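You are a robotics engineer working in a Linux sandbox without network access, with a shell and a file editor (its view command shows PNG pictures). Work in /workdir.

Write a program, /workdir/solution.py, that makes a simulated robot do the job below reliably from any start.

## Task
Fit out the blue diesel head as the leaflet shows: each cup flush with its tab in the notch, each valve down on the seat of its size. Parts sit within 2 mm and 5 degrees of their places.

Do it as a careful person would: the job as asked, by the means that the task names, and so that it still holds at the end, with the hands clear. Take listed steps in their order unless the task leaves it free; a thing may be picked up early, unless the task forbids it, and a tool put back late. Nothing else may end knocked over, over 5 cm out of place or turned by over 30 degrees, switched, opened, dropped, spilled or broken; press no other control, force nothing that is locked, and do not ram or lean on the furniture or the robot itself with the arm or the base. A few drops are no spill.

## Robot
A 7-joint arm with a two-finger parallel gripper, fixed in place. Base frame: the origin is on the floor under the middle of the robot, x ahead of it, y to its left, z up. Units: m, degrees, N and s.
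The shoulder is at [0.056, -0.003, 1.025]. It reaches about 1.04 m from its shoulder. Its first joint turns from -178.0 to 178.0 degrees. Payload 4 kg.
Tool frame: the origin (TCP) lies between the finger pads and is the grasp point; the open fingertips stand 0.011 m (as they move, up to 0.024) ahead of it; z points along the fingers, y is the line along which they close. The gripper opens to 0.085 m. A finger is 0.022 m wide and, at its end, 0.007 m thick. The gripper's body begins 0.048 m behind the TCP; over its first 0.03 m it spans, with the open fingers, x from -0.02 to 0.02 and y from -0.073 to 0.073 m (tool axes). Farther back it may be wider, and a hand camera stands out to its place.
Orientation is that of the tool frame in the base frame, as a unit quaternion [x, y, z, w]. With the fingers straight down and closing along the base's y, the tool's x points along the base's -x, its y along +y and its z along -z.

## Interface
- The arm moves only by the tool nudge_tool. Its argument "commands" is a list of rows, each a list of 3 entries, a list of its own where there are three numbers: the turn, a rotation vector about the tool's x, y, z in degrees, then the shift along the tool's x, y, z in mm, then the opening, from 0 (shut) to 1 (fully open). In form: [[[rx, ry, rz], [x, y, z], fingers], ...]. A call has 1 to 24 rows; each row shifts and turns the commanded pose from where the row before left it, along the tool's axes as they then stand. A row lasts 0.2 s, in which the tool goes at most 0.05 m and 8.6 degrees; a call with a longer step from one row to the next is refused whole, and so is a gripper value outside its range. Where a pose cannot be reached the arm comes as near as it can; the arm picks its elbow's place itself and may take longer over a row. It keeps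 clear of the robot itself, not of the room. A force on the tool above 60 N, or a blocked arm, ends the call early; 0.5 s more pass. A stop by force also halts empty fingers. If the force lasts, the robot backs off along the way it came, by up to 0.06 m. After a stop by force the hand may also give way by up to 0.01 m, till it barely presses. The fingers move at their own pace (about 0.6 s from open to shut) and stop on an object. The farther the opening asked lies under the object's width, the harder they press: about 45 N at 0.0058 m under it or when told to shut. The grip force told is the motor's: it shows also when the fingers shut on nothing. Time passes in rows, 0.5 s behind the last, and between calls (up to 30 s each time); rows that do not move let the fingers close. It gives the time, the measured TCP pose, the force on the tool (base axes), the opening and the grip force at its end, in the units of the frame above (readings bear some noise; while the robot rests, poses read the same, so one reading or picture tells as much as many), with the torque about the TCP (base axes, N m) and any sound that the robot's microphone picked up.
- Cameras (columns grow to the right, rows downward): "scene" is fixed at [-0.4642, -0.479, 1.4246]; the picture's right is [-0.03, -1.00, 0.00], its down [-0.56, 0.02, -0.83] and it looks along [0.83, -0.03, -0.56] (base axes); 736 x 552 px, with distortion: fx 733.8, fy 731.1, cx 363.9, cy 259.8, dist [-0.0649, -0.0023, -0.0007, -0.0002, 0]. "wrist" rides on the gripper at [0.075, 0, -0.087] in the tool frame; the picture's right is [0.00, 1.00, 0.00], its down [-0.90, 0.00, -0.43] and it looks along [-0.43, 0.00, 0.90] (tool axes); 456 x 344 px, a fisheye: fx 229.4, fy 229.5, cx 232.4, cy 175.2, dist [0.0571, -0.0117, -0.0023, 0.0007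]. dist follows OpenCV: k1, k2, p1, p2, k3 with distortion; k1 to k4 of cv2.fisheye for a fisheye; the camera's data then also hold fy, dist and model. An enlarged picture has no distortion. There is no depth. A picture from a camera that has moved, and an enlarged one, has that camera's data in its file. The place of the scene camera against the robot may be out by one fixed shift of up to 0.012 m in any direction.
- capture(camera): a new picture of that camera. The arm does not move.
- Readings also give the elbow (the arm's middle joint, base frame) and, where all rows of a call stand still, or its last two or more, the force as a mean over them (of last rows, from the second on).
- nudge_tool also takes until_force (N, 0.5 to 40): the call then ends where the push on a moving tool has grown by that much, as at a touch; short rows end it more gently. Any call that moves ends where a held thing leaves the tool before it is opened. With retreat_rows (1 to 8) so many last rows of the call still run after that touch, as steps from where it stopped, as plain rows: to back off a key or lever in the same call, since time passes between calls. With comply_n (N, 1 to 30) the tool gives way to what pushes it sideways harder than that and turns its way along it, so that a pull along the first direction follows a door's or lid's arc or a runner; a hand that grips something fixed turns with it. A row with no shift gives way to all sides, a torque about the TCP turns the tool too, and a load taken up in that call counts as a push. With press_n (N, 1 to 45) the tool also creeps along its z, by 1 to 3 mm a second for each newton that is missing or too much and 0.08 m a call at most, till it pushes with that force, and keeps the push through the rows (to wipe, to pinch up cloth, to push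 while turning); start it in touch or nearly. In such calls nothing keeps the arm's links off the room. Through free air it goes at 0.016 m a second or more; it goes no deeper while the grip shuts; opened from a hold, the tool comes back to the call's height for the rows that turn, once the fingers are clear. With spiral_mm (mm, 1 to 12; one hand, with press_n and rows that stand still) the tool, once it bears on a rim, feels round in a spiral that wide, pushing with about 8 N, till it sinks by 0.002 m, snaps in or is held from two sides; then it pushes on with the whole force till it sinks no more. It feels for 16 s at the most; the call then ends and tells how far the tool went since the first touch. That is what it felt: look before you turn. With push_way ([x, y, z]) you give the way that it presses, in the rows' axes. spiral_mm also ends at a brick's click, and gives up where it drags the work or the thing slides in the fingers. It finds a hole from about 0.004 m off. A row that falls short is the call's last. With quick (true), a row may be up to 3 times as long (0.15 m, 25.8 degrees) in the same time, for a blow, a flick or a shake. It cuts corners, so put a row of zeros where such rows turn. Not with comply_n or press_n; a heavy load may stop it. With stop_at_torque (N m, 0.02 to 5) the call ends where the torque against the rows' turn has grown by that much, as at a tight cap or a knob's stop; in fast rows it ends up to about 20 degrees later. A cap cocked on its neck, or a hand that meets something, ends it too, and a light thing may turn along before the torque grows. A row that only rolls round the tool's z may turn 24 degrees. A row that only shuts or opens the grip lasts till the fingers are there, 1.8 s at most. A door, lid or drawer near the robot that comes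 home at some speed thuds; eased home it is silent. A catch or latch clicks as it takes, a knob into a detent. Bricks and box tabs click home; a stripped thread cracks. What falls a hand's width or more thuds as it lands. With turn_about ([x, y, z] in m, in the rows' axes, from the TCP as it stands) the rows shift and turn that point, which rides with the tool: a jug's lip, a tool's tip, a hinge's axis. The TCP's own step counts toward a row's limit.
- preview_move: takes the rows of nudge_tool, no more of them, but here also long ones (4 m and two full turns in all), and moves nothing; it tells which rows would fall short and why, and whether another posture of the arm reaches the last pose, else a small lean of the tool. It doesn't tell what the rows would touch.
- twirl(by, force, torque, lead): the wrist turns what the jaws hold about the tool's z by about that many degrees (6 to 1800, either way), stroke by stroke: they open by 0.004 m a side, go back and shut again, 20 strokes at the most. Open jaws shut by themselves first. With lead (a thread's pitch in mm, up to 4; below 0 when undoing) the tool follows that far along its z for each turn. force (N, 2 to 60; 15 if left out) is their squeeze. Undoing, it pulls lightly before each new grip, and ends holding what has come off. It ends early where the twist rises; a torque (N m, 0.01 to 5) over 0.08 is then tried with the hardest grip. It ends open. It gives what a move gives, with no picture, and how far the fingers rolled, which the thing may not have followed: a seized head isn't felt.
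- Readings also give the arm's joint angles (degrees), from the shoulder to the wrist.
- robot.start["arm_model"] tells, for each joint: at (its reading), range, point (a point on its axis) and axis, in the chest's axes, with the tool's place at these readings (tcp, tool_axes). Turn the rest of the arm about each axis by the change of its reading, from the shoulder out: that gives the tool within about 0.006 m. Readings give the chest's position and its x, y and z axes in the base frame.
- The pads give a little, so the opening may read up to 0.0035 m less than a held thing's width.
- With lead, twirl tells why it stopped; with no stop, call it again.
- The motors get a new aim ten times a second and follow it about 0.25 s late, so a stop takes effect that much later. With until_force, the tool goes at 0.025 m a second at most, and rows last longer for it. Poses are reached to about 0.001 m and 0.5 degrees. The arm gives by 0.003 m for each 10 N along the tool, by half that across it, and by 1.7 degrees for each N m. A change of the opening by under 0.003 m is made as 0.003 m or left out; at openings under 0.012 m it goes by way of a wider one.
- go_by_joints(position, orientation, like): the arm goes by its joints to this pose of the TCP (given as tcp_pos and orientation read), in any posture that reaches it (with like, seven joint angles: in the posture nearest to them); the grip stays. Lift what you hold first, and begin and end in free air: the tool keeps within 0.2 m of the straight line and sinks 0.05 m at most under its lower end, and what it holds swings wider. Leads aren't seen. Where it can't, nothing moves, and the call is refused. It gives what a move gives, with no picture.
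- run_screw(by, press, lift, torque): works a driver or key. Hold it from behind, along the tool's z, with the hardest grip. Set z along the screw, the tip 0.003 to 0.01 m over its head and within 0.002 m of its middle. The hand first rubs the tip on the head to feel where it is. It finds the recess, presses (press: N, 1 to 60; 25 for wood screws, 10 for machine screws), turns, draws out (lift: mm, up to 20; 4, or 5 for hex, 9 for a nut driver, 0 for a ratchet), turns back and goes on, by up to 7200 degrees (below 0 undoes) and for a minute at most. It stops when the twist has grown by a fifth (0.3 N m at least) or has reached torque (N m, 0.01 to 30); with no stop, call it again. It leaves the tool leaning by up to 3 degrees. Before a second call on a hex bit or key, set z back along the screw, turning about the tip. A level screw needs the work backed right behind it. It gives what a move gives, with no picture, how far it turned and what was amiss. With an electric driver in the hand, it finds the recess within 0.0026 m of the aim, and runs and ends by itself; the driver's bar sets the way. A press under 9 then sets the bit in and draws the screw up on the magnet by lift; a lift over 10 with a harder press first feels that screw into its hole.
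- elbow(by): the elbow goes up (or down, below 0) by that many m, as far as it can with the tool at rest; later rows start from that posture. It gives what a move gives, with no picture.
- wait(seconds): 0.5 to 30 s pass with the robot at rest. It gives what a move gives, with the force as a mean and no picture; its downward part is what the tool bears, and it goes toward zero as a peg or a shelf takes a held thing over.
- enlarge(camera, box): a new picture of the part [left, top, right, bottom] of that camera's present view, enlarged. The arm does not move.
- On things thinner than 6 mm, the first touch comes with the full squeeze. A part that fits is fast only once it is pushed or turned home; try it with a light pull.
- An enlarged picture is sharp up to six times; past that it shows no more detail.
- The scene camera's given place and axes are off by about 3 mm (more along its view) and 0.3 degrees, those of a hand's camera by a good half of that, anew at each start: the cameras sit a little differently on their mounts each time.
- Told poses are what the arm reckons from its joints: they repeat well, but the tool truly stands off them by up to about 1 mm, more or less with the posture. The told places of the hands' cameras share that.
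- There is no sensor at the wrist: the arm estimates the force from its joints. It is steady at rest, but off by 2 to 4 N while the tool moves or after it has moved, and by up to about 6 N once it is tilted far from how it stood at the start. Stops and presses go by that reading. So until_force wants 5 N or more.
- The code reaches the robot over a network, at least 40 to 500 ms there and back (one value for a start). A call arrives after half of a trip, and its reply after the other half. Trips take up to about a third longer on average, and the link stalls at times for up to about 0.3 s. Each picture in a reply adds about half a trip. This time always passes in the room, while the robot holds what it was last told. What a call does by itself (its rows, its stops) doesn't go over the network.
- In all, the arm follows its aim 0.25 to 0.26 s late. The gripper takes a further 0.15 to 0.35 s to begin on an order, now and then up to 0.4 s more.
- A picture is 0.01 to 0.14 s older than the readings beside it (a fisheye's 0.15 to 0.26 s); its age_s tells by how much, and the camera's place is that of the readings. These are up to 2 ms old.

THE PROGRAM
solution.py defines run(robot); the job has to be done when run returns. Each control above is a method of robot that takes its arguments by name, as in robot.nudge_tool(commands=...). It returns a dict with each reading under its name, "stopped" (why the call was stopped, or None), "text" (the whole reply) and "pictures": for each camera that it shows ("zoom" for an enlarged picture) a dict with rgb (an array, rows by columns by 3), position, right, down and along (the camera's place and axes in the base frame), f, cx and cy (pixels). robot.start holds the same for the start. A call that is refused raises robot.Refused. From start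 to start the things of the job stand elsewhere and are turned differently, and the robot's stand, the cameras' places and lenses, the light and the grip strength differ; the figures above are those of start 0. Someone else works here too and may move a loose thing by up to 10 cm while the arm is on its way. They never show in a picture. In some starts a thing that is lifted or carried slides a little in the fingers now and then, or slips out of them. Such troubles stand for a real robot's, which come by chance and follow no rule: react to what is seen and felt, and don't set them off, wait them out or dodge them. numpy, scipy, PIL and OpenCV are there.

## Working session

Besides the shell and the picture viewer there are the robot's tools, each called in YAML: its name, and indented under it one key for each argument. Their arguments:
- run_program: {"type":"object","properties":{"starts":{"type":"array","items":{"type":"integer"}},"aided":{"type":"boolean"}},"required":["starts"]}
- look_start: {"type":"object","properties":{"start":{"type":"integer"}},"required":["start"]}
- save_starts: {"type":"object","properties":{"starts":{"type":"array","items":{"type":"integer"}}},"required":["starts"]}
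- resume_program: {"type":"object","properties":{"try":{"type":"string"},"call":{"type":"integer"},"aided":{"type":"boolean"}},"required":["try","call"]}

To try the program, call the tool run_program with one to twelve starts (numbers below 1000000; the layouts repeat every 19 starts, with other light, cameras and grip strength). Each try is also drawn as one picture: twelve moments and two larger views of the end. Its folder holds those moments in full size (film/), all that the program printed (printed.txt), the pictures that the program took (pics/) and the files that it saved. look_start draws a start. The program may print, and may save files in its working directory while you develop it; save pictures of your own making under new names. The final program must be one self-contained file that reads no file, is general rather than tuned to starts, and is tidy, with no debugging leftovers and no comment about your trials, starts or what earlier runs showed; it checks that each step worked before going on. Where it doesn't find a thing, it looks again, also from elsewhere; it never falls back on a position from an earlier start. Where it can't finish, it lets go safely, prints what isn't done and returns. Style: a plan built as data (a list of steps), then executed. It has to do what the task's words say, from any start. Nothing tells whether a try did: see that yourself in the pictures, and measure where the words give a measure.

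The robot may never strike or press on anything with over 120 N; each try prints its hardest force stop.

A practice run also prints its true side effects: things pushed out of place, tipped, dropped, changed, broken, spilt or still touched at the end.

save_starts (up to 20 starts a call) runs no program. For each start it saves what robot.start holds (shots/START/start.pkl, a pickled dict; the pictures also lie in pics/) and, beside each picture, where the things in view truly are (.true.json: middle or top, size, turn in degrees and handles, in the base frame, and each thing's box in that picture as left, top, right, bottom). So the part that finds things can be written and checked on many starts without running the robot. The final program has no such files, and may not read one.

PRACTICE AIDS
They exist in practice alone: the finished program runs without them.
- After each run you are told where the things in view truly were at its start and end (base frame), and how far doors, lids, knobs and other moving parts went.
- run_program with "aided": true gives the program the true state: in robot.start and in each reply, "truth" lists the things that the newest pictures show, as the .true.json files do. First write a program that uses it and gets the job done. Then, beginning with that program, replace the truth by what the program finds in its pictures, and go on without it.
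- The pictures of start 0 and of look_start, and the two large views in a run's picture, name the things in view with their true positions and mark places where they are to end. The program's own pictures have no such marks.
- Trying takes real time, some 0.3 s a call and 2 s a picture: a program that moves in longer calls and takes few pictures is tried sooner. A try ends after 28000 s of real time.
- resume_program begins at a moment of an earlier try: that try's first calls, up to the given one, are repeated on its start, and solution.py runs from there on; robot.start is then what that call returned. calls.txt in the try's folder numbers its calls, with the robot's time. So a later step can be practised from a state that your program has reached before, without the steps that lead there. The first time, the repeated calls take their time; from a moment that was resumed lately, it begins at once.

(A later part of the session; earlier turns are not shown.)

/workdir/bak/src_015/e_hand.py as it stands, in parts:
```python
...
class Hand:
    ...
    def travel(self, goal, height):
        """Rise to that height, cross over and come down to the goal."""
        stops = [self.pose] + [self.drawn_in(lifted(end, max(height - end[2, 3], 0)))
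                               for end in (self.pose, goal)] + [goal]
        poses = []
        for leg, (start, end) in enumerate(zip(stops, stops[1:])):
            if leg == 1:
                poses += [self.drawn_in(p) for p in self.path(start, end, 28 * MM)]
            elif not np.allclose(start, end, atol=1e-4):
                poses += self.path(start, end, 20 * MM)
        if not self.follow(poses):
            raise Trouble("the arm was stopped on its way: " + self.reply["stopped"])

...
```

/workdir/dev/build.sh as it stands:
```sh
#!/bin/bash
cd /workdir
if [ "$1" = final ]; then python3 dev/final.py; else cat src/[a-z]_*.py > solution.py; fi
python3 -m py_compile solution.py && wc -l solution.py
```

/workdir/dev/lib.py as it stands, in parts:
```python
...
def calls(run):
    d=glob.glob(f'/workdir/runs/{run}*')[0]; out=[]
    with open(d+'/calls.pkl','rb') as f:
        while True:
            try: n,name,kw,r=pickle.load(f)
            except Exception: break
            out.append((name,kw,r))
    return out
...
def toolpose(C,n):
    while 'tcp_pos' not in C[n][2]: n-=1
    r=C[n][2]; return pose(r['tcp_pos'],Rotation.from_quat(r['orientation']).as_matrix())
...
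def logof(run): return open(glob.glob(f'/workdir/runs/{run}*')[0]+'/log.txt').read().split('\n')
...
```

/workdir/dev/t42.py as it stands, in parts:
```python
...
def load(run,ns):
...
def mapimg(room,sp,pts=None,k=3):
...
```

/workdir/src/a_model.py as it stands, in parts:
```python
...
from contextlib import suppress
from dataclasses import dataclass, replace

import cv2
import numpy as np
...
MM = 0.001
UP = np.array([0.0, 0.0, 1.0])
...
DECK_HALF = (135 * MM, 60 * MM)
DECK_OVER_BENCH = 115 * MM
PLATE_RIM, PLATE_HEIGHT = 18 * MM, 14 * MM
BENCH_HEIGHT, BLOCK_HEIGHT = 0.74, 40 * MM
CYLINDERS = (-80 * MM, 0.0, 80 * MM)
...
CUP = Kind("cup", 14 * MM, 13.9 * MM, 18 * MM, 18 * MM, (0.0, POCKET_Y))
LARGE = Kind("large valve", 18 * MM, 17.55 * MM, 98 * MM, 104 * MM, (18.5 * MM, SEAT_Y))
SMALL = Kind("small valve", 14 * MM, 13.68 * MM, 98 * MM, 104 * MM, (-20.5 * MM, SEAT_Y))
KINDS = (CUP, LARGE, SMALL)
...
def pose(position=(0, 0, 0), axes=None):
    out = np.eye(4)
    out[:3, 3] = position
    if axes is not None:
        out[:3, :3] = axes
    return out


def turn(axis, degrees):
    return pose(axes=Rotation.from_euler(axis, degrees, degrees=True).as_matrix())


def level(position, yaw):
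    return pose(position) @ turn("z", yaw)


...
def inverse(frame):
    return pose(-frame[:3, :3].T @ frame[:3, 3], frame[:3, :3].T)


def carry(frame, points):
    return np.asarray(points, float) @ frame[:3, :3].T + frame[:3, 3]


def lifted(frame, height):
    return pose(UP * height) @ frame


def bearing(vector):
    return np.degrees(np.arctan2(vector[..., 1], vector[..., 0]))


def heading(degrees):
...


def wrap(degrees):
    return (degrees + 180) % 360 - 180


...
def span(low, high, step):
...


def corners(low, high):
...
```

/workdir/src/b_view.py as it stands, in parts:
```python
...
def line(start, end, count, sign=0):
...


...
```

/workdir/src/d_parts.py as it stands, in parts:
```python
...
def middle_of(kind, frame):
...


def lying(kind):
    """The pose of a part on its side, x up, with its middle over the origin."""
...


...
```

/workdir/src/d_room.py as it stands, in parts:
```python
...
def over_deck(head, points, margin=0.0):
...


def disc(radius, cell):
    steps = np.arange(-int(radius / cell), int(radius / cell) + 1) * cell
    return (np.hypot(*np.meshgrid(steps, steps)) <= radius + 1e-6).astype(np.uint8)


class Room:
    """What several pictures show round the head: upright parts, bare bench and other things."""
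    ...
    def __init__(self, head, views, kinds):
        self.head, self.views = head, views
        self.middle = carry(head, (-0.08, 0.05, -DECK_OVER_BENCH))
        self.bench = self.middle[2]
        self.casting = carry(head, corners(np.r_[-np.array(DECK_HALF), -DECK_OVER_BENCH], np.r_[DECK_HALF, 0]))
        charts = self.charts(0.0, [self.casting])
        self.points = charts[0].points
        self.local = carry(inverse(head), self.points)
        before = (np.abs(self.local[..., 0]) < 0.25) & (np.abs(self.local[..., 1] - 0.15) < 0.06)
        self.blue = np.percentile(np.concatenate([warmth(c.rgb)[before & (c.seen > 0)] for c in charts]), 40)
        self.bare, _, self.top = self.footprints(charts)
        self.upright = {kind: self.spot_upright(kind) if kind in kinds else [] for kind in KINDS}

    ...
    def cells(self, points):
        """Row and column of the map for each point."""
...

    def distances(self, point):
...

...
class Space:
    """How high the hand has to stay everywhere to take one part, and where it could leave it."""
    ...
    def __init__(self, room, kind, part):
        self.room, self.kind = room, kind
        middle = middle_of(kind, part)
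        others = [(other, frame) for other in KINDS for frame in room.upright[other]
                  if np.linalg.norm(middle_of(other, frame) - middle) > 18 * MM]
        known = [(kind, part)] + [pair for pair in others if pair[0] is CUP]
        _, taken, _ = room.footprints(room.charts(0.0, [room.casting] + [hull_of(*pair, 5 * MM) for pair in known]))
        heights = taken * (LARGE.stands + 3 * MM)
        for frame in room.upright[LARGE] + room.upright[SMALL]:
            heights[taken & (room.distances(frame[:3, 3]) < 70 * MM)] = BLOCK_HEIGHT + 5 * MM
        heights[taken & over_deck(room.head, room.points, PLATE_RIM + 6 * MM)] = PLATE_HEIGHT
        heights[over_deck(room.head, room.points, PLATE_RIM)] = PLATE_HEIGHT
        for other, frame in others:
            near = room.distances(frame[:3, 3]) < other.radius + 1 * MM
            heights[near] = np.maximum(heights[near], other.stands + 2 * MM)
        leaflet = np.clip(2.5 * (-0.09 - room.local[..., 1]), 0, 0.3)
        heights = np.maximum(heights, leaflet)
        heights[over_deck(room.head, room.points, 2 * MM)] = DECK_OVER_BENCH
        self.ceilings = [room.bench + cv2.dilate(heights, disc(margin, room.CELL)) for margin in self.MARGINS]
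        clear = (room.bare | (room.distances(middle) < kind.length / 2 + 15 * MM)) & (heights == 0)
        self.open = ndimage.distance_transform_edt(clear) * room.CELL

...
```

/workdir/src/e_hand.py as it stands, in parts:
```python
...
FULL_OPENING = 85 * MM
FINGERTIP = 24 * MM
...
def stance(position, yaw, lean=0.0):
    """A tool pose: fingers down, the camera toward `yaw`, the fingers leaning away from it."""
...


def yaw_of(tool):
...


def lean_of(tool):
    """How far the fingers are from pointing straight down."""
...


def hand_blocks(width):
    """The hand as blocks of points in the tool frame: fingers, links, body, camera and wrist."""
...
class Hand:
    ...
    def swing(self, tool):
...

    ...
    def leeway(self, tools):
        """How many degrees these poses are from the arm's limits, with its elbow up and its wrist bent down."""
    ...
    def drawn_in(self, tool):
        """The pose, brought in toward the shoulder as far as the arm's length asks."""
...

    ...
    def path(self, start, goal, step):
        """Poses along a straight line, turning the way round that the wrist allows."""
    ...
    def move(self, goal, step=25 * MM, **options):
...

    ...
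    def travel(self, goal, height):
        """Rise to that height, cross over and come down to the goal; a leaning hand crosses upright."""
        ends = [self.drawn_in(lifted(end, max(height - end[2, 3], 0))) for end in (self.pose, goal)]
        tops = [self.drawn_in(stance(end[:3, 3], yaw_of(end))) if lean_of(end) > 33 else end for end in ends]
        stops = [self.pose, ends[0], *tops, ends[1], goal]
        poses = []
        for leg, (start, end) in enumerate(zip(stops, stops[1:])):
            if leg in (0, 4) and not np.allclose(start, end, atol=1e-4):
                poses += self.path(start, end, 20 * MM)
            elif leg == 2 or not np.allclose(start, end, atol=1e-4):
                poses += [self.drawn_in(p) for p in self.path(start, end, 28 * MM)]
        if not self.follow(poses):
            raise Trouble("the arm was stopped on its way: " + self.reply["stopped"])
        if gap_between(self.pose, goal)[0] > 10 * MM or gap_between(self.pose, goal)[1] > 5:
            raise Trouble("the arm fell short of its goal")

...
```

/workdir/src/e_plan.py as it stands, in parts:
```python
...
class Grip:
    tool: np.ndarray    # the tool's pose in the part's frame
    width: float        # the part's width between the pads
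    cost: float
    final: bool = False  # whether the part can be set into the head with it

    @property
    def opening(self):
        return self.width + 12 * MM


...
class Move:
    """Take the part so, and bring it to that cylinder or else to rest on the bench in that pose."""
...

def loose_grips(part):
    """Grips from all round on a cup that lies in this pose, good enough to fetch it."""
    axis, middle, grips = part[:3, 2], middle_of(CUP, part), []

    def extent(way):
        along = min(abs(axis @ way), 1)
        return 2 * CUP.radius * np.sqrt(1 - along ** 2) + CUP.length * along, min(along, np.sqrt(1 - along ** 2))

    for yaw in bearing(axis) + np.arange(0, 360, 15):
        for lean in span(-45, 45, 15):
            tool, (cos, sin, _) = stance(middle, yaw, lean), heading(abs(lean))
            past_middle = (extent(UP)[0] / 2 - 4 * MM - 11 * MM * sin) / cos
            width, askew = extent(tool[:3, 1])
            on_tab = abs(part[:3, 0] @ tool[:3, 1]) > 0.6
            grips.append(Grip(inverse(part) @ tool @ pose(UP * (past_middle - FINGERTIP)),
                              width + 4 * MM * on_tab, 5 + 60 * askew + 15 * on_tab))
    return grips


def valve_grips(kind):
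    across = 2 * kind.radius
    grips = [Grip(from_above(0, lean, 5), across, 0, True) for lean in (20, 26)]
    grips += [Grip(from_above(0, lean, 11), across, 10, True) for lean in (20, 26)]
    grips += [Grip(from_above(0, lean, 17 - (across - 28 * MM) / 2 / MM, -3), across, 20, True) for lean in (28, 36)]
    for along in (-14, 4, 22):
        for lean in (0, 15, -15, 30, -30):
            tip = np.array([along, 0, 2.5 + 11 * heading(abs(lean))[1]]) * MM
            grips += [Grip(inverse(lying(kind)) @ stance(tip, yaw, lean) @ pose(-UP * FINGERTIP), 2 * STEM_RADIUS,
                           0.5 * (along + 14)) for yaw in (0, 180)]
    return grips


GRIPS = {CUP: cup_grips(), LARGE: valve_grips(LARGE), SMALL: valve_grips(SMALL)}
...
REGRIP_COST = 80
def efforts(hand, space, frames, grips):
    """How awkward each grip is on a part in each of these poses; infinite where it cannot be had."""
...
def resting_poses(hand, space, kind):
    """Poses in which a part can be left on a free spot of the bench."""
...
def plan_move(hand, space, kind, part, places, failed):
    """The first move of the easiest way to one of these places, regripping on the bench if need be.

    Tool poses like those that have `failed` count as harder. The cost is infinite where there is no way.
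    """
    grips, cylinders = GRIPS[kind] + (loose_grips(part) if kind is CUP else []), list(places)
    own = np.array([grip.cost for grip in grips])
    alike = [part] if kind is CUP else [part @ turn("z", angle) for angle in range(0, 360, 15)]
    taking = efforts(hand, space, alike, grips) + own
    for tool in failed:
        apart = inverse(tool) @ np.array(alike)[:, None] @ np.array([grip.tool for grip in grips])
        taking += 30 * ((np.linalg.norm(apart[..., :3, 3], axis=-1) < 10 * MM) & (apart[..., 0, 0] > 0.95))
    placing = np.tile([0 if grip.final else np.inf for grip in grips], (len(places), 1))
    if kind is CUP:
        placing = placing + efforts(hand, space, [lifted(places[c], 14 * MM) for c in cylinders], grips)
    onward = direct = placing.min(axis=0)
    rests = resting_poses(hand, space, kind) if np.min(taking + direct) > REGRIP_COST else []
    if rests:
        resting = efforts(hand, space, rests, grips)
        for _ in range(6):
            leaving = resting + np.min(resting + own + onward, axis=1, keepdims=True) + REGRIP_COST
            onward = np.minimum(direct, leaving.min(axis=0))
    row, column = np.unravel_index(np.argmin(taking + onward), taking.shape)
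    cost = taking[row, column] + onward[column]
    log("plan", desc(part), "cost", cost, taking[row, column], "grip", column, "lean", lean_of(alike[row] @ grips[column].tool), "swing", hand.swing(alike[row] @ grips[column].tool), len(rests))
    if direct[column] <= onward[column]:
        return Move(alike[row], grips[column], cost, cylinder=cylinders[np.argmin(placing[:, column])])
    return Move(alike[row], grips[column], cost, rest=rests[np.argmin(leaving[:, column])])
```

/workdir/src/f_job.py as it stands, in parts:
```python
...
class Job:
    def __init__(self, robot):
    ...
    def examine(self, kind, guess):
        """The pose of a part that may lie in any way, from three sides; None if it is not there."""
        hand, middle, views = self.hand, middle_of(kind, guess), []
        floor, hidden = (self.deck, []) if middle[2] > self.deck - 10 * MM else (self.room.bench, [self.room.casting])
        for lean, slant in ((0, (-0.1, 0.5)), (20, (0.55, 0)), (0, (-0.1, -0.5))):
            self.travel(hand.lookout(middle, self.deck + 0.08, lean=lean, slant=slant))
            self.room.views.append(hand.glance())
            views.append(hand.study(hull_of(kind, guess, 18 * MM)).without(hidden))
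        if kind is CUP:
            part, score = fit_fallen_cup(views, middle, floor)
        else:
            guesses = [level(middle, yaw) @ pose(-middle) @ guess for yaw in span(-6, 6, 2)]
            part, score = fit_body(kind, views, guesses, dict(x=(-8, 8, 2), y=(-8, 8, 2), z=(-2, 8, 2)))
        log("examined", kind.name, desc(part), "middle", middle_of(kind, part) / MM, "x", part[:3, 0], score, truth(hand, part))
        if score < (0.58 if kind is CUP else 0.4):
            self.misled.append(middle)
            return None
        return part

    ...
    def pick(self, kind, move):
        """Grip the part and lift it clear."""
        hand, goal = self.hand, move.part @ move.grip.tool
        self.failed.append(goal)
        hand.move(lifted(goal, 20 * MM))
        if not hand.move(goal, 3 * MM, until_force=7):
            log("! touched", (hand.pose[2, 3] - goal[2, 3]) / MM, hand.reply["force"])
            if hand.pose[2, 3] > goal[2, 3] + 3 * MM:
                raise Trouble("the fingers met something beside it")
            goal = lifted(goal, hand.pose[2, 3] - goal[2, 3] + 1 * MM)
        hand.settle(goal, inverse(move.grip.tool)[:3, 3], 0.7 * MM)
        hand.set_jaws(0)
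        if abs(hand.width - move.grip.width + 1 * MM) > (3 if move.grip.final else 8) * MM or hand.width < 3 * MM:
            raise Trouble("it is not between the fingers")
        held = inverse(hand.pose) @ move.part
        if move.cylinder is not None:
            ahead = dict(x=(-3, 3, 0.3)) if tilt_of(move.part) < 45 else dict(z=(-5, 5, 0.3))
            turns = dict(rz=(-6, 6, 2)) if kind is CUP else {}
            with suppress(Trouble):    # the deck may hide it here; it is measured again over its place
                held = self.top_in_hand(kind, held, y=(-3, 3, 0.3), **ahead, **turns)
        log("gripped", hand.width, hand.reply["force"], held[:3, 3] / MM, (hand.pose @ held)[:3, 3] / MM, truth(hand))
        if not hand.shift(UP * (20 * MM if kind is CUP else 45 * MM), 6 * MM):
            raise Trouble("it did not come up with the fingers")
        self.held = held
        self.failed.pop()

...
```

View /workdir/pics/a.jpg

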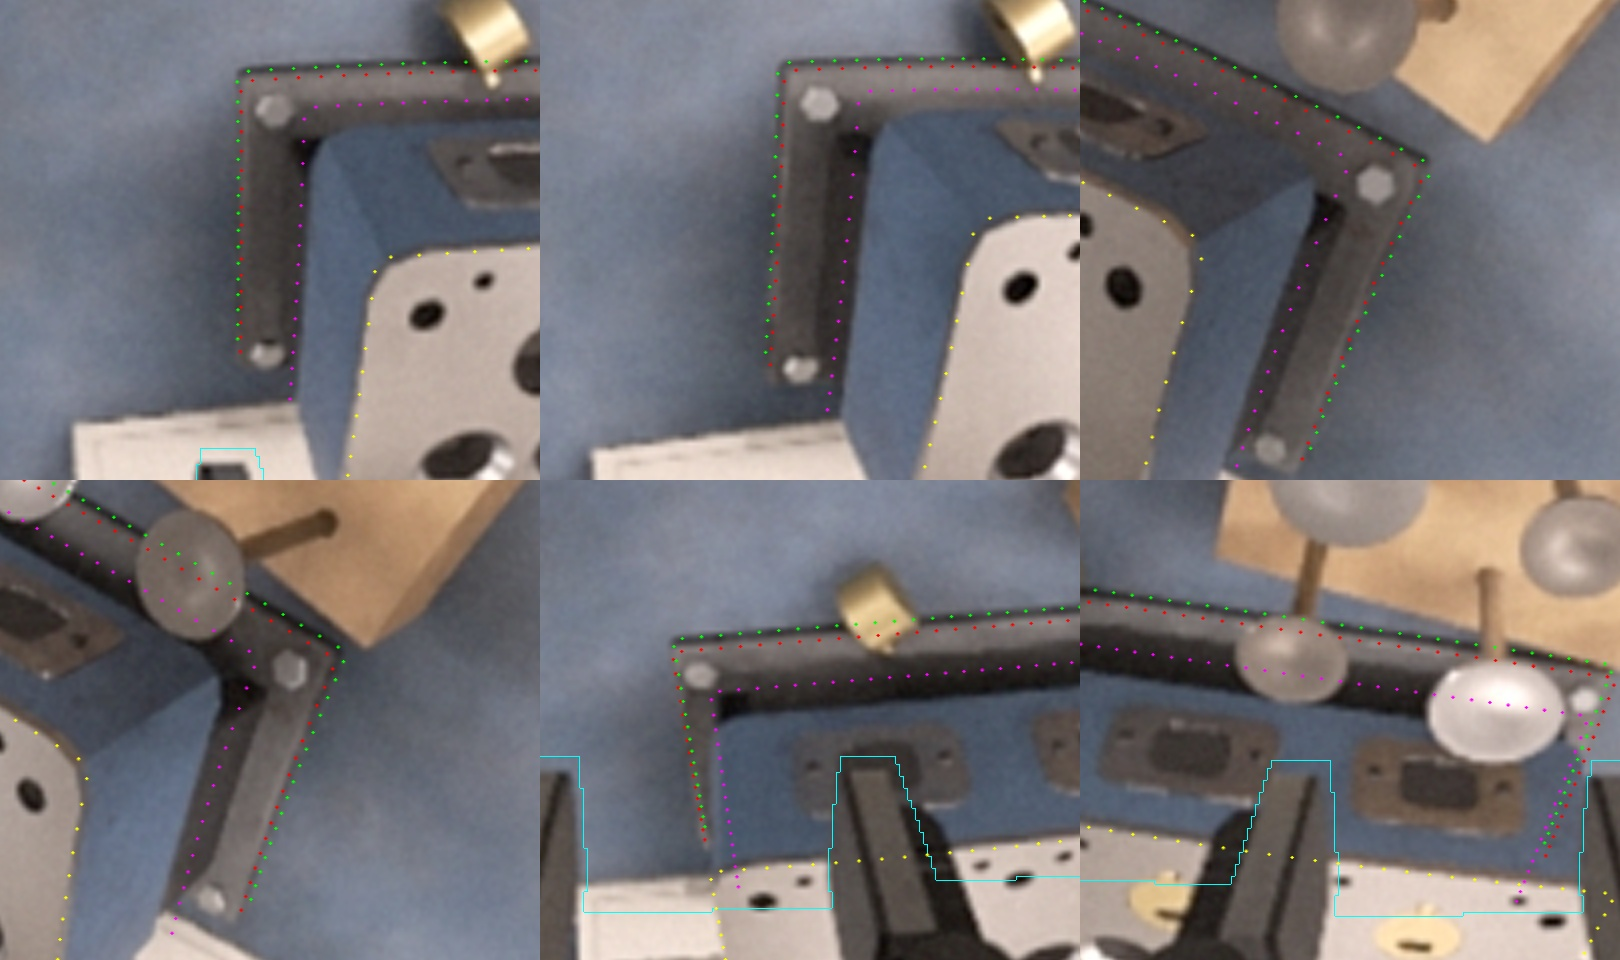

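```bash
cd /workdir; cat > dev/sub.py <<'E'
def sub(p,*pairs):
    p='/workdir/'+p; s=open(p).read()
    for a,b in pairs:
        assert s.count(a)==1,(p,a,s.count(a))
        s=s.replace(a,b)
    open(p,'w').write(s)
E
grep -n "PLATE_\|casting" src/*.py | cut -c1-170
cat > dev/t64.py <<'E'
from t42 import *
from multiprocessing import Pool
g=Room.__init__.__globals__; g['log']=lambda *a:None
run=sys.argv[1]
C=calls(run); L=logof(run)
n0=int([l for l in L if 'upright cup' in l][-1][1:].split()[0])
C,hand,head,views=load(run,[n0-6,n0-4,n0-2,n0])
room=Room(head,views,KINDS)
rng=np.random.default_rng(0)
# block frame from the valves
V=np.array([carry(inverse(head),f[:3,3]) for f in room.upright[LARGE][:3]+room.upright[SMALL][:3]])
mid=V.mean(0); u,s,vt=np.linalg.svd(V[:,:2]-mid[:2]); blk=head@level((mid[0],mid[1],-DECK_OVER_BENCH),bearing(vt[0]))
BH=np.array([0.0825,0.05])
def ext(part,way):
    a=abs(part[:3,2]@way); return CUP.radius*np.sqrt(max(1-a*a,0))+0.009*a
cases=[]
for i in range(int(sys.argv[2])):
    t=rng.random()
    way=lying(CUP)@turn('z',rng.uniform(-120,120)) if t<0.6 else pose(UP*CUP.length) if t<0.8 else turn('x',180)
    way=turn('z',rng.uniform(0,360))@way
    gap=rng.choice([0,0,0.004,0.01])
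    where=rng.choice(['side','side','end','blockend','blockfront'])
    if where=='side': p,n=carry(head,(rng.uniform(-0.15,0.06),0.06,-DECK_OVER_BENCH)),head[:3,1]
    if where=='end': p,n=carry(head,(-0.15,rng.uniform(-0.02,0.06),-DECK_OVER_BENCH)),-head[:3,0]
    if where=='blockend':
        s=-np.sign(blk[:3,0]@head[:3,0]); p,n=carry(blk,(s*BH[0],rng.uniform(-0.05,0.05),0)),s*blk[:3,0]
    if where=='blockfront':
        s=np.sign(blk[:3,1]@head[:3,1]); p,n=carry(blk,(rng.uniform(-0.08,0.03),s*BH[1],0)),s*blk[:3,1]
    part=pose(p+n*(ext(way,n)+gap))@way
    m=middle_of(CUP,part)
    if np.all(np.abs(carry(inverse(blk),m)[:2])<BH+0.009) or over_deck(head,m,0.009): continue
    if any(np.linalg.norm(m-f[:3,3])<0.035 for f in room.upright[CUP]): continue
    cases.append((where,t,gap,part))
def work(c):
    part=c[3]; sp=Space(room,CUP,part); G=GRIPS[CUP]+loose_grips(part)
    e=efforts(hand,sp,[part],G)[0]+[x.cost for x in G]
    return e.min()
if __name__=='__main__':
    t0=time.time()
    with Pool(2) as p: E=p.map(work,cases)
    print('time each',(time.time()-t0)*2/len(cases))
    for w in ['side','end','blockend','blockfront']:
        e=np.array([x for x,c in zip(E,cases) if c[0]==w]); print(w,len(e),'feasible %.2f'%np.isfinite(e).mean(),'median',np.median(e).round())
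    print([(str(c[0]),'L' if c[1]<0.6 else 'U',int(c[2]*1000),(carry(inverse(head),middle_of(CUP,c[3]))[:2]*1000).round().astype(int).tolist()) for x,c in zip(E,cases) if not np.isfinite(x)][:25])
    sp=Space(room,CUP,room.upright[CUP][0])
    P=np.vstack([line((-BH[0],s*BH[1],0),(BH[0],s*BH[1],0),20)[:,:3] for s in(1,-1)]+[line((s*BH[0],-BH[1],0),(s*BH[0],BH[1],0),12)[:,:3] for s in(1,-1)])
    im=mapimg(room,sp,np.vstack([carry(blk,P)+UP]+[middle_of(CUP,c[3])+UP*(1 if np.isfinite(x) else -1) for x,c in zip(E,cases)]),k=4)
    cv2.imwrite('/workdir/pics/a.jpg',im[250:1150,250:1350])
E
cd dev; python3 - <<'E'
from sub import sub
sub('src/a_model.py',('''PLATE_RIM, PLATE_HEIGHT = 18 * MM, 14 * MM
''','''CASTING_HEIGHT, PLATE_HEIGHT, BOLT_HEIGHT = 66 * MM, 8 * MM, 14 * MM
PLATE_RIM = np.array([15 * MM, 0.0])    # how far the base plate stands out from under the deck
'''))
sub('src/d_room.py',('''        heights[taken & over_deck(room.head, room.points, PLATE_RIM + 6 * MM)] = PLATE_HEIGHT
        heights[over_deck(room.head, room.points, PLATE_RIM)] = PLATE_HEIGHT
''','''        for margin, height in ((6 * MM, 0.0), (0.0, PLATE_HEIGHT), (-3 * MM, BOLT_HEIGHT)):
            heights[over_deck(room.head, room.points, PLATE_RIM + margin)] = height
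'''),
('''        self.casting = carry(head, corners(np.r_[-np.array(DECK_HALF), -DECK_OVER_BENCH], np.r_[DECK_HALF, 0]))
''','''        self.casting = casting_of(head, DECK_OVER_BENCH)
'''),
('''def disc(radius, cell):''','''def casting_of(head, depth):
    return carry(head, corners(np.r_[-np.array(DECK_HALF), -depth], np.r_[DECK_HALF, 0]))


def disc(radius, cell):'''))
sub('src/f_job.py',('''        floor, hidden = (self.deck, []) if middle[2] > self.deck - 10 * MM else (self.room.bench, [self.room.casting])
''','''        floor, hidden = self.room.bench, [casting_of(self.head, CASTING_HEIGHT)]
        if middle[2] > self.deck - 10 * MM:
            floor, hidden = self.deck, []
'''))
E
python3 t64.py 028_start106 160
```

```text
src/a_model.py:23:PLATE_RIM, PLATE_HEIGHT = 18 * MM, 14 * MM
src/d_room.py:22:        self.casting = carry(head, corners(np.r_[-np.array(DECK_HALF), -DECK_OVER_BENCH], np.r_[DECK_HALF, 0]))
src/d_room.py:23:        charts = self.charts(0.0, [self.casting])
src/d_room.py:81:        for height, hidden, tint in ((0, [self.casting], 0.05), (DECK_OVER_BENCH, [], 0.18)):
src/d_room.py:106:        for chart in self.charts(kind.radius / 2, [self.casting]):
src/d_room.py:127:        _, taken, _ = room.footprints(room.charts(0.0, [room.casting] + [hull_of(*pair, 5 * MM) for pair in known]))
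src/d_room.py:131:        heights[taken & over_deck(room.head, room.points, PLATE_RIM + 6 * MM)] = PLATE_HEIGHT
src/d_room.py:132:        heights[over_deck(room.head, room.points, PLATE_RIM)] = PLATE_HEIGHT
src/f_job.py:125:        floor, hidden = (self.deck, []) if middle[2] > self.deck - 10 * MM else (self.room.bench, [self.room.casting])
time each 0.17034162084261575
side 51 feasible 0.29 median inf
end 28 feasible 0.25 median inf
blockend 30 feasible 0.30 median inf
blockfront 35 feasible 0.37 median inf
[('side', 'L', 4, [30, 77]), ('blockfront', 'L', 0, [152, 208]), ('side', 'L', 0, [-9, 77]), ('side', 'U', 10, [59, 84]), ('side', 'L', 10, [37, 82]), ('blockfront', 'L', 0, [125, 211]), ('side', 'L', 10, [-9, 86]), ('side', 'L', 4, [-18, 74]), ('blockfront', 'U', 0, [156, 205]), ('blockfront', 'U', 0, [158, 205]), ('blockend', 'L', 0, [25, 158]), ('blockfront', 'U', 0, [203, 198]), ('end', 'L', 0, [-167, 1]), ('side', 'L', 0, [-89, 77]), ('end', 'L', 0, [-166, 3]), ('blockfront', 'L', 4, [171, 208]), ('blockfront', 'U', 4, [166, 208]), ('side', 'L', 0, [-93, 75]), ('end', 'U', 0, [-164, 8]), ('side', 'U', 0, [35, 74]), ('blockfront', 'U', 4, [110, 216]), ('end', 'U', 4, [-168, -4]), ('end', 'L', 4, [-171, 6]), ('end', 'L', 4, [-168, 28]), ('end', 'U', 10, [-174, -7])]
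```

View /workdir/pics/a.jpg

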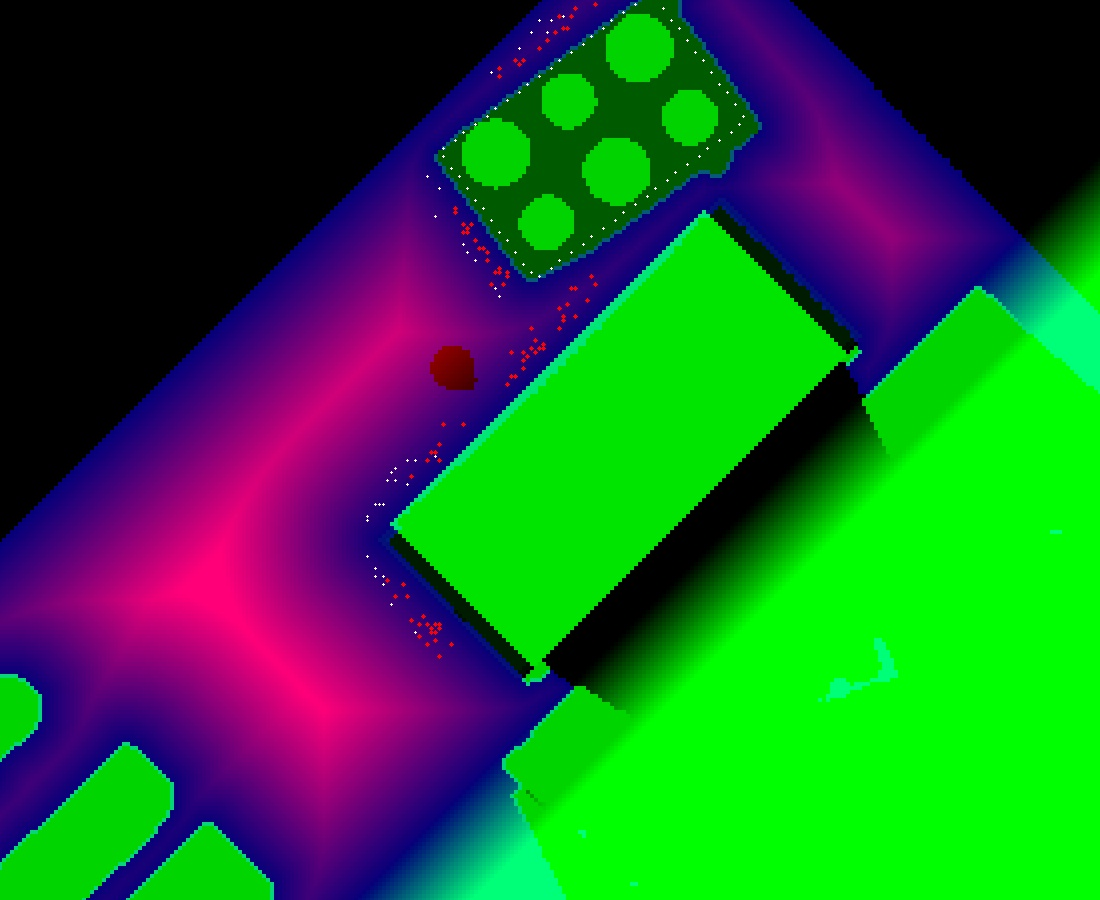

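```bash
cd /workdir/dev; cat > t65.py <<'E'
import sys
exec(open('t64.py').read().split("def work")[0])
names=['f1','f2','l1','l2','body','flange','plug','cam','mount','wrist']
def wide(part):
    axis, middle, grips = part[:3, 2], middle_of(CUP, part), []
    def extent(way):
        along = min(abs(axis @ way), 1)
        return 2 * CUP.radius * np.sqrt(1 - along ** 2) + CUP.length * along, min(along, np.sqrt(1 - along ** 2))
    for yaw in bearing(axis) + np.arange(0, 360, 15):
        for lean in span(-60, 60, 15):
            for sh in (0,-6,6):
              for up in (0,):
                tool, (cos, sin, _) = stance(middle, yaw, lean)@pose((sh*MM,0,0)), heading(abs(lean))
                low=extent(UP)[0] / 2 + (tool[2,3]-middle[2])
                past = min((low - 4 * MM - 11 * MM * sin) / cos, 6*MM)
                if past<-3*MM: continue
                width, askew = extent(tool[:3, 1])
                grips.append((Grip(inverse(part) @ tool @ pose(UP * (past - FINGERTIP)), width, 5 + 60 * askew),yaw,lean,sh))
    return grips
def work(c):
    part=c[3]; sp=Space(room,CUP,part); W=wide(part); G=[w[0] for w in W]
    e=efforts(hand,sp,[part],G)[0]+[x.cost for x in G]
    if np.isfinite(e.min()): return e.min(),''
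    T=np.array([part@x.tool for x in G]); lw=np.minimum(hand.leeway(T),hand.leeway(lifted(T,0.045)))
    best=[];free=[]
    for w,t,l in zip(W,T,lw):
        hits=[]
        for nm,b in zip(names,hand_blocks(w[0].opening)):
            P=carry(t,b); n=(P[:,2]<sp.ceilings[0][room.cells(P)]+MM).sum()
            if n: hits.append((nm,int(n)))
        if l>=0: best.append((sum(h[1] for h in hits),hits,int(wrap(w[1]-bearing(head[:3,0]))),int(w[2]),w[3]))
        elif not hits: free.append((int(l),int(wrap(w[1]-bearing(head[:3,0]))),int(w[2])))
    return np.inf,str(sorted(best)[:1])+' FREE '+str(sorted(free)[::-1][:2])
if __name__=='__main__':
    with Pool(2) as p: R=p.map(work,cases)
    E=[r[0] for r in R]
    for w in ['side','end','blockend','blockfront']:
        e=np.array([x for x,c in zip(E,cases) if c[0]==w]); print(w,len(e),'feasible %.2f'%np.isfinite(e).mean(),'median',np.median(e).round())
    out=[(str(c[0]),(carry(inverse(head),middle_of(CUP,c[3]))[:2]*1000).round().astype(int).tolist(),'L' if c[1]<0.6 else 'U',r[1]) for r,c in zip(R,cases) if r[1]]
    for o in sorted(out)[::2]: print(*o)
E
python3 t65.py 028_start106 160
```

```text
side 51 feasible 0.45 median inf
end 28 feasible 0.29 median inf
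blockend 30 feasible 0.77 median 53.0
blockfront 35 feasible 0.71 median 56.0
blockend [10, 117] U [(2, [('f1', 1), ('body', 1)], -29, -30, 0)] FREE []
blockend [17, 119] U [(4, [('f1', 3), ('l2', 1)], -28, -60, 6)] FREE []
blockend [22, 127] U [(3, [('f1', 2), ('body', 1)], -9, -60, 6)] FREE []
blockend [29, 173] U [(1, [('f1', 1)], -179, 15, 6)] FREE []
blockfront [121, 210] U [(4, [('l1', 1), ('body', 3)], -104, 0, -6)] FREE [(-1, 90, 15), (-1, -89, -15)]
blockfront [125, 211] L [(4, [('l1', 1), ('body', 3)], -104, 0, -6)] FREE [(-1, 90, 15), (-1, -89, -15)]
blockfront [145, 207] U [(4, [('l2', 1), ('body', 3)], -92, 0, -6)] FREE [(-3, -92, -15), (-3, -107, -15)]
blockfront [158, 205] U [(3, [('cam', 3)], -99, 0, -6)] FREE [(-2, 95, 15), (-2, -84, -15)]
blockfront [203, 198] U [(2, [('f1', 2)], -126, -15, -6)] FREE [(-3, 68, 15), (-3, -111, -15)]
end [-176, -17] L [(10, [('f1', 2), ('l1', 4), ('body', 4)], -67, -60, 0)] FREE [(-36, 142, 30), (-36, -37, -30)]
end [-172, 12] L [(1, [('l1', 1)], -58, -45, -6)] FREE [(-13, 136, 45), (-13, -43, -45)]
end [-170, -10] L [(1, [('body', 1)], -51, -45, -6)] FREE [(-39, -36, -45), (-41, -36, -45)]
end [-168, 40] U [(2, [('f1', 2)], -48, -60, 6)] FREE [(-5, 146, 15), (-5, -33, -15)]
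end [-167, 1] L [(4, [('f1', 2), ('l1', 2)], -57, -60, 0)] FREE [(-20, 137, 45), (-20, -42, -45)]
end [-166, 3] L [(3, [('f1', 2), ('l1', 1)], -53, -60, 0)] FREE [(-21, 141, 30), (-21, -38, -30)]
end [-164, -4] U [(13, [('f1', 6), ('l1', 5), ('body', 2)], -59, -60, 6)] FREE [(-45, 165, 15), (-45, -14, -15)]
end [-164, 8] U [(10, [('f1', 6), ('l1', 3), ('body', 1)], -57, -60, 6)] FREE [(-37, 152, 30), (-37, -27, -30)]
end [-164, 43] U [(1, [('f1', 1)], -44, -30, 0)] FREE [(-6, 150, 15), (-6, -29, -15)]
end [-160, 30] L [(4, [('f1', 4)], -47, -45, -6)] FREE [(-31, 147, 45), (-31, -32, -45)]
side [-62, 74] U [(1, [('f1', 1)], -89, -30, 0)] FREE []
side [-18, 74] L [(2, [('f1', 2)], 116, 45, 6)] FREE []
side [-9, 77] L [(2, [('f1', 1), ('l2', 1)], 115, 45, 6)] FREE []
side [-4, 75] L [(3, [('f1', 2), ('body', 1)], -91, -15, 0)] FREE []
side [0, 74] U [(7, [('f1', 1), ('f2', 2), ('body', 4)], 90, 15, 0)] FREE []
side [2, 78] U [(4, [('body', 3), ('flange', 1)], -104, -15, -6)] FREE []
side [6, 72] L [(3, [('f1', 1), ('body', 2)], -93, -15, -6)] FREE []
side [9, 75] L [(4, [('body', 3), ('flange', 1)], -95, -15, -6)] FREE []
side [23, 74] U [(10, [('f1', 1), ('body', 6), ('flange', 2), ('plug', 1)], -101, -15, -6)] FREE []
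side [30, 77] L [(10, [('f1', 1), ('l1', 2), ('body', 4), ('flange', 2), ('plug', 1)], -96, -15, 0)] FREE []
side [35, 74] U [(14, [('f1', 2), ('l1', 1), ('body', 8), ('flange', 2), ('plug', 1)], -96, -15, 0)] FREE []
side [45, 87] L [(20, [('f1', 7), ('l1', 3), ('body', 7), ('flange', 1), ('plug', 2)], -99, -15, 6)] FREE []
side [47, 74] U [(19, [('f1', 2), ('f2', 2), ('l1', 2), ('body', 10), ('flange', 2), ('plug', 1)], -89, -15, 0)] FREE []
side [59, 84] U [(36, [('f1', 8), ('f2', 1), ('l1', 5), ('l2', 1), ('body', 15), ('flange', 4), ('plug', 2)], -104, -15, 6)] FREE []
```

```bash
cd /workdir/dev; python3 - <<'E'
from sub import sub
s=open('/workdir/src/e_plan.py').read()
old=s[s.index("def loose_grips(part):"):s.index("def valve_grips(kind):")]
new='''def loose_grips(part):
    """Grips from all round on a cup that lies in this pose, good enough to fetch it.

    For tight places there are also shallow grips, grips off its middle, and wide ones
    in which one finger rakes the cup in.
    """
    axis, middle, grips = part[:3, 2], middle_of(CUP, part), []

    def extent(way):
        along = min(abs(axis @ way), 1)
        return 2 * CUP.radius * np.sqrt(1 - along ** 2) + CUP.length * along, min(along, np.sqrt(1 - along ** 2))

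    for yaw, lean in product(bearing(axis) + np.arange(0, 360, 10), (0, 7, -7, 15, -15, 30, -30, 45, -45)):
        tool, (cos, sin, _) = stance(middle, yaw, lean), heading(abs(lean))
        width, askew = extent(tool[:3, 1])
        on_tab = abs(part[:3, 0] @ tool[:3, 1]) > 0.6
        reach = 7 * MM * (1 if abs(axis @ tool[:3, 1]) > 0.8 else abs(axis @ tool[:3, 2]))
        for ahead, aside, height in product((0, 6, -6), (0, 20, -20), (4, 12)):
            past_middle = (extent(UP)[0] / 2 + (ahead * tool[2, 0] - height - 11 * sin) * MM) / cos
            if past_middle + reach > 1 * MM:
                at = tool @ pose((ahead * MM, aside * MM, min(past_middle, 12 * MM) - FINGERTIP))
                cost = 5 + 60 * askew + 15 * on_tab + 2 * abs(ahead) + 2 * abs(aside) + 2 * (height - 4)
                grips.append(Grip(inverse(part) @ at, width + 4 * MM * on_tab, cost, aside=abs(aside) * MM))
    return grips


'''
sub('src/e_plan.py',(old,new),
('''    final: bool = False  # whether the part can be set into the head with it
''','''    final: bool = False  # whether the part can be set into the head with it
    aside: float = 0.0  # how far one finger has to rake the part in
'''),
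("return self.width + 12 * MM","return min(self.width + 2 * self.aside + 12 * MM, FULL_OPENING)"))
sub('src/a_model.py',("from dataclasses import dataclass, replace\n","from dataclasses import dataclass, replace\nfrom itertools import product\n"))
E
python3 t64.py 028_start106 160
```

```text
time each 1.3589583469761743
side 51 feasible 0.65 median 99.0
end 28 feasible 0.39 median inf
blockend 30 feasible 1.00 median 59.0
blockfront 35 feasible 1.00 median 42.0
[('side', 'L', 4, [30, 77]), ('side', 'U', 10, [59, 84]), ('side', 'L', 10, [37, 82]), ('end', 'L', 0, [-167, 1]), ('end', 'L', 0, [-166, 3]), ('end', 'U', 0, [-164, 8]), ('side', 'U', 0, [35, 74]), ('end', 'U', 4, [-168, -4]), ('end', 'L', 4, [-171, 6]), ('end', 'U', 10, [-174, -7]), ('end', 'L', 0, [-162, -4]), ('side', 'U', 4, [59, 78]), ('side', 'L', 0, [6, 72]), ('side', 'L', 10, [11, 87]), ('side', 'L', 10, [46, 86]), ('end', 'L', 4, [-170, -10]), ('side', 'U', 10, [31, 84]), ('end', 'U', 0, [-164, -18]), ('end', 'L', 0, [-167, -2]), ('side', 'U', 0, [0, 74]), ('side', 'U', 0, [23, 74]), ('end', 'L', 10, [-176, -17]), ('end', 'L', 10, [-172, 12]), ('end', 'U', 0, [-164, -2]), ('side', 'L', 0, [-4, 75])]
```

```bash
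cd /workdir/dev; cat > t66.py <<'E'
import sys
exec(open('t64.py').read().split("def work")[0])
cases=[]
for x in (-30,-10,10,30,50,70,90):
  for k in range(4):
    way=turn('z',rng.uniform(0,360))@(lying(CUP)@turn('z',rng.uniform(-120,120)) if k<3 else pose(UP*CUP.length))
    p,n=carry(head,(x*MM,0.06,-DECK_OVER_BENCH)),head[:3,1]
    part=pose(p+n*(ext(way,n)+(0,0,0.008,0.003)[k]))@way
    if np.all(np.abs(carry(inverse(blk),middle_of(CUP,part))[:2])<BH+0.014): continue
    cases.append((x,part))
valves=[(k,f) for k in (LARGE,SMALL) for f in room.upright[k][:3]]
print([(carry(inverse(head),f[:3,3])[:2]*1000).round().astype(int).tolist() for k,f in valves])
def work(c):
    part=c[1]; sp=Space(room,CUP,part); G=loose_grips(part); out=[]
    order=sorted(valves,key=lambda v:np.linalg.norm(v[1][:2,3]-part[:2,3]))
    for n in range(4):
        if n:
            k,f=order[n-1]
            for ce,m in zip(sp.ceilings,sp.MARGINS):
                near=(room.distances(f[:3,3])<k.radius+1*MM+m+3*MM)&~over_deck(head,room.points,m+4*MM)
                ce[near]=np.minimum(ce[near],room.bench+0.045)
        e=(efforts(hand,sp,[part],G)[0]+[x.cost for x in G]).min()
        if np.isfinite(e): return n
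    return 9
if __name__=='__main__':
    with Pool(2) as p: R=p.map(work,cases)
    for x in sorted({c[0] for c in cases}): print(x,[r for r,c in zip(R,cases) if c[0]==x],end='; ')
    print()
E
for r in 106 101 103 108; do python3 t66.py 028_start$r 1; done
```

```text
[[181, 164], [117, 119], [71, 180], [173, 111], [63, 127], [127, 172]]
-30 [0, 0, 0, 0]; -10 [0, 0, 0, 0]; 10 [1, 9, 1, 9]; 30 [9, 9, 9, 9]; 50 [9, 9, 9, 9]; 70 [9, 9, 9, 9]; 90 [9, 9, 9, 9]; 
[[91, 185], [143, 130], [202, 181], [200, 128], [89, 132], [146, 183]]
-30 [0, 0, 0, 0]; -10 [0, 0, 0, 0]; 10 [0, 0, 0, 0]; 30 [9, 1, 0, 0]; 50 [1, 9, 1, 9]; 70 [9, 9, 9, 0]; 90 [2, 0, 2, 2]; 
[[81, 159], [141, 112], [190, 172], [87, 106], [196, 118], [136, 165]]
-30 [0, 0, 0, 0]; -10 [0, 0, 0, 0]; 10 [9, 9, 2, 9]; 30 [9, 9, 9, 9]; 
[[184, 141], [81, 175], [116, 106], [64, 123], [133, 158], [169, 89]]
-30 [0, 0, 0, 0]; -10 [0, 0, 0, 0]; 10 [1, 9, 1, 9]; 30 [9, 9, 9, 9]; 50 [9, 9, 9, 9]; 70 [9, 9, 9, 9]; 90 [9]; 
```

```bash
cd /workdir/dev; cat > t67.py <<'E'
from t42 import *
C,hand,head,views=load('028_start109',[])
for n in range(196,214):
    name,kw,r=C[n]
    if 'tcp_pos' in r:
        T=toolpose(C,n); print(n,name,len(kw.get('commands',[])),np.round(r['joint angles']),(T[:3,3]*1000).round(),'swing %.0f lean %.0f leeway %.0f'%(hand.swing(T),lean_of(T),hand.leeway(T[None])[0]),np.round(r['elbow'],2))
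print(C[0][2]['arm_model']['range'])
E
python3 t67.py; cd ..; grep -h "out of reach" runs/02[128]_*/log.txt | cut -c1-170 | head; grep -h "] plan" runs/02[128]_*/log.txt | awk '{for(i=1;i<=NF;i++) if($i=="swing") print int($(i+1)/20)*20}' | sort -n | uniq -c | tr '\n' ';'
```

```text
196 nudge_tool 8 [ -74.   56.   48.   45.  -50.   81. -125.] [ 126. -707.  955.] swing -142 lean 15 leeway 18 [ 0.15 -0.34  1.26]
198 nudge_tool 24 [-65.  63.  34.  27. -26. 111.  13.] [ 245. -565.  935.] swing 4 lean 17 leeway 1 [ 0.22 -0.34  1.21]
199 nudge_tool 24 [-42.  29.   7. 102.  17.  36. 126.] [ 360. -429.  899.] swing 137 lean 20 leeway 23 [ 0.21 -0.14  1.39]
200 nudge_tool 2 [-42.  30.   8. 103.  17.  34. 125.] [ 359. -428.  883.] swing 137 lean 20 leeway 23 [ 0.21 -0.15  1.39]
202 nudge_tool 2 [-42.  31.   8. 104.  18.  30. 124.] [ 360. -429.  868.] swing 137 lean 20 leeway 21 [ 0.22 -0.15  1.38]
203 nudge_tool 8 [-41.  34.   9. 105.  18.  28. 122.] [ 360. -430.  849.] swing 137 lean 20 leeway 18 [ 0.23 -0.16  1.37]
204 nudge_tool 1 [-41.  34.   9. 105.  18.  28. 122.] [ 360. -430.  850.] swing 137 lean 20 leeway 18 [ 0.23 -0.16  1.37]
206 nudge_tool 9 [-42.  29.   7. 102.  18.  35. 125.] [ 360. -431.  894.] swing 137 lean 20 leeway 23 [ 0.21 -0.14  1.39]
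207 nudge_tool 24 [-48.  58.  28.  28. -16. 116.  22.] [ 371. -469.  993.] swing 13 lean 20 leeway -5 [ 0.29 -0.27  1.25]
208 nudge_tool 24 [-58.  59.  -6.  23.   5. 118.   1.] [ 372. -475.  994.] swing 2 lean 20 leeway -8 [ 0.25 -0.31  1.24]
209 nudge_tool 2 [-58.  59.  -6.  25.   5. 116.   1.] [ 372. -474.  989.] swing 2 lean 20 leeway -6 [ 0.25 -0.31  1.24]
210 nudge_tool 2 [-58.  59.  -6.  24.   5. 117.   1.] [ 372. -474.  992.] swing 2 lean 20 leeway -7 [ 0.25 -0.31  1.24]
211 nudge_tool 24 [-132.   57.  -42.   60.  -22.   61.   89.] [  11. -686.  996.] swing 85 lean 55 leeway 24 [-0.18 -0.26  1.25]
212 nudge_tool 13 [-135.   81.  -44.   62.  -24.   48.  111.] [  12. -688.  780.] swing 87 lean 61 leeway 10 [-0.24 -0.29  1.1 ]
213 nudge_tool 19 [-135.   83.  -44.   61.  -23.   48.  112.] [  12. -689.  762.] swing 87 lean 61 leeway 10 [-0.24 -0.29  1.08]
[[-175.0, 175.0], [-126.0, 126.0], [-175.0, 175.0], [2.0, 145.0], [-175.0, 175.0], [-117.0, 117.0], [-175.0, 175.0]]
[208 345s] NOTE nudge_tool ['out of reach, approached as far as the arm can: row 3 (row 3: joint 6 at its end (1 is at the shoulder); short by 0.002 m and 7.0 degrees)']
      2 -160;     30 -140;    187 -120;    155 -100;     46 -80;     32 -60;     20 -40;     46 -20;     37 0;      3 20;     11 40;      2 60;      8 80;      2 120;      1 140;
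```

```bash
cd /workdir/dev; python3 - <<'E'
from sub import sub
s=open('/workdir/src/e_plan.py').read()
old=s[s.index('''    grips, cylinders = GRIPS[kind] + (loose_grips'''):s.index("    row, column = np.unravel_index")]
new='''    grips, cylinders = GRIPS[kind], list(places)
    alike = [part] if kind is CUP else [part @ turn("z", angle) for angle in range(0, 360, 15)]

    def costs_of(some):
        costs = efforts(hand, space, alike, some) + [grip.cost for grip in some]
        for tool in failed:
            apart = inverse(tool) @ np.array(alike)[:, None] @ np.array([grip.tool for grip in some])
            costs += 30 * ((np.linalg.norm(apart[..., :3, 3], axis=-1) < 10 * MM) & (apart[..., 0, 0] > 0.95))
        return costs

    taking = costs_of(grips)
    placing = np.tile([0 if grip.final else np.inf for grip in grips], (len(places), 1))
    if kind is CUP:
        placing = placing + efforts(hand, space, [lifted(places[c], 14 * MM) for c in cylinders], grips)
    onward = direct = placing.min(axis=0)
    rests = resting_poses(hand, space, kind) if np.min(taking + direct) > REGRIP_COST else []
    if rests and kind is CUP:
        loose = loose_grips(part)
        grips = grips + [loose[index] for index in np.argsort(costs_of(loose)[0])[:120]]
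        taking = costs_of(grips)
        onward = direct = np.r_[direct, np.full(len(grips) - len(direct), np.inf)]
    if rests:
        resting, own = efforts(hand, space, rests, grips), np.array([grip.cost for grip in grips])
        for _ in range(6):
            leaving = resting + np.min(resting + own + onward, axis=1, keepdims=True) + REGRIP_COST
            onward = np.minimum(direct, leaving.min(axis=0))
'''
sub('src/e_plan.py',(old,new),
('''    if direct[column] <= onward[column]:
''','''    if not np.isfinite(cost):
        return Move(part, grips[column], cost)
    if direct[column] <= onward[column]:
'''),
('''"grip", column, "lean"''','''"grip", column, grips[column].cost, grips[column].aside, "lean"'''))
sub('src/e_hand.py',('''        """Rise to that height, cross over and come down to the goal; a leaning hand crosses upright."""
        ends = [self.drawn_in(lifted(end, max(height - end[2, 3], 0))) for end in (self.pose, goal)]
        tops = [self.drawn_in(stance(end[:3, 3], yaw_of(end))) if lean_of(end) > 33 else end for end in ends]
''','''        """Rise to that height, cross over and come down to the goal.

        The hand crosses upright if it leans far, or if the wrist could not keep its lean on the way.
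        """
        ends = [self.drawn_in(lifted(end, max(height - end[2, 3], 0))) for end in (self.pose, goal)]
        crossing = np.array([self.drawn_in(p) for p in self.path(*ends, 28 * MM)])
        steepest = 33 if self.leeway(crossing).min() > -1 else 0
        tops = [self.drawn_in(stance(end[:3, 3], yaw_of(end))) if lean_of(end) > steepest else end for end in ends]
'''))
sub('src/f_job.py',('''        if move.cylinder is not None:
            ahead =''','''        if move.cylinder is None:
            held[1, 3] -= middle_of(kind, held)[1]
        else:
            ahead ='''))
E
grep -n "own" ../src/e_plan.py; ./build.sh
```

```text
151:        resting, own = efforts(hand, space, rests, grips), np.array([grip.cost for grip in grips])
153:            leaving = resting + np.min(resting + own + onward, axis=1, keepdims=True) + REGRIP_COST
1690 solution.py
```

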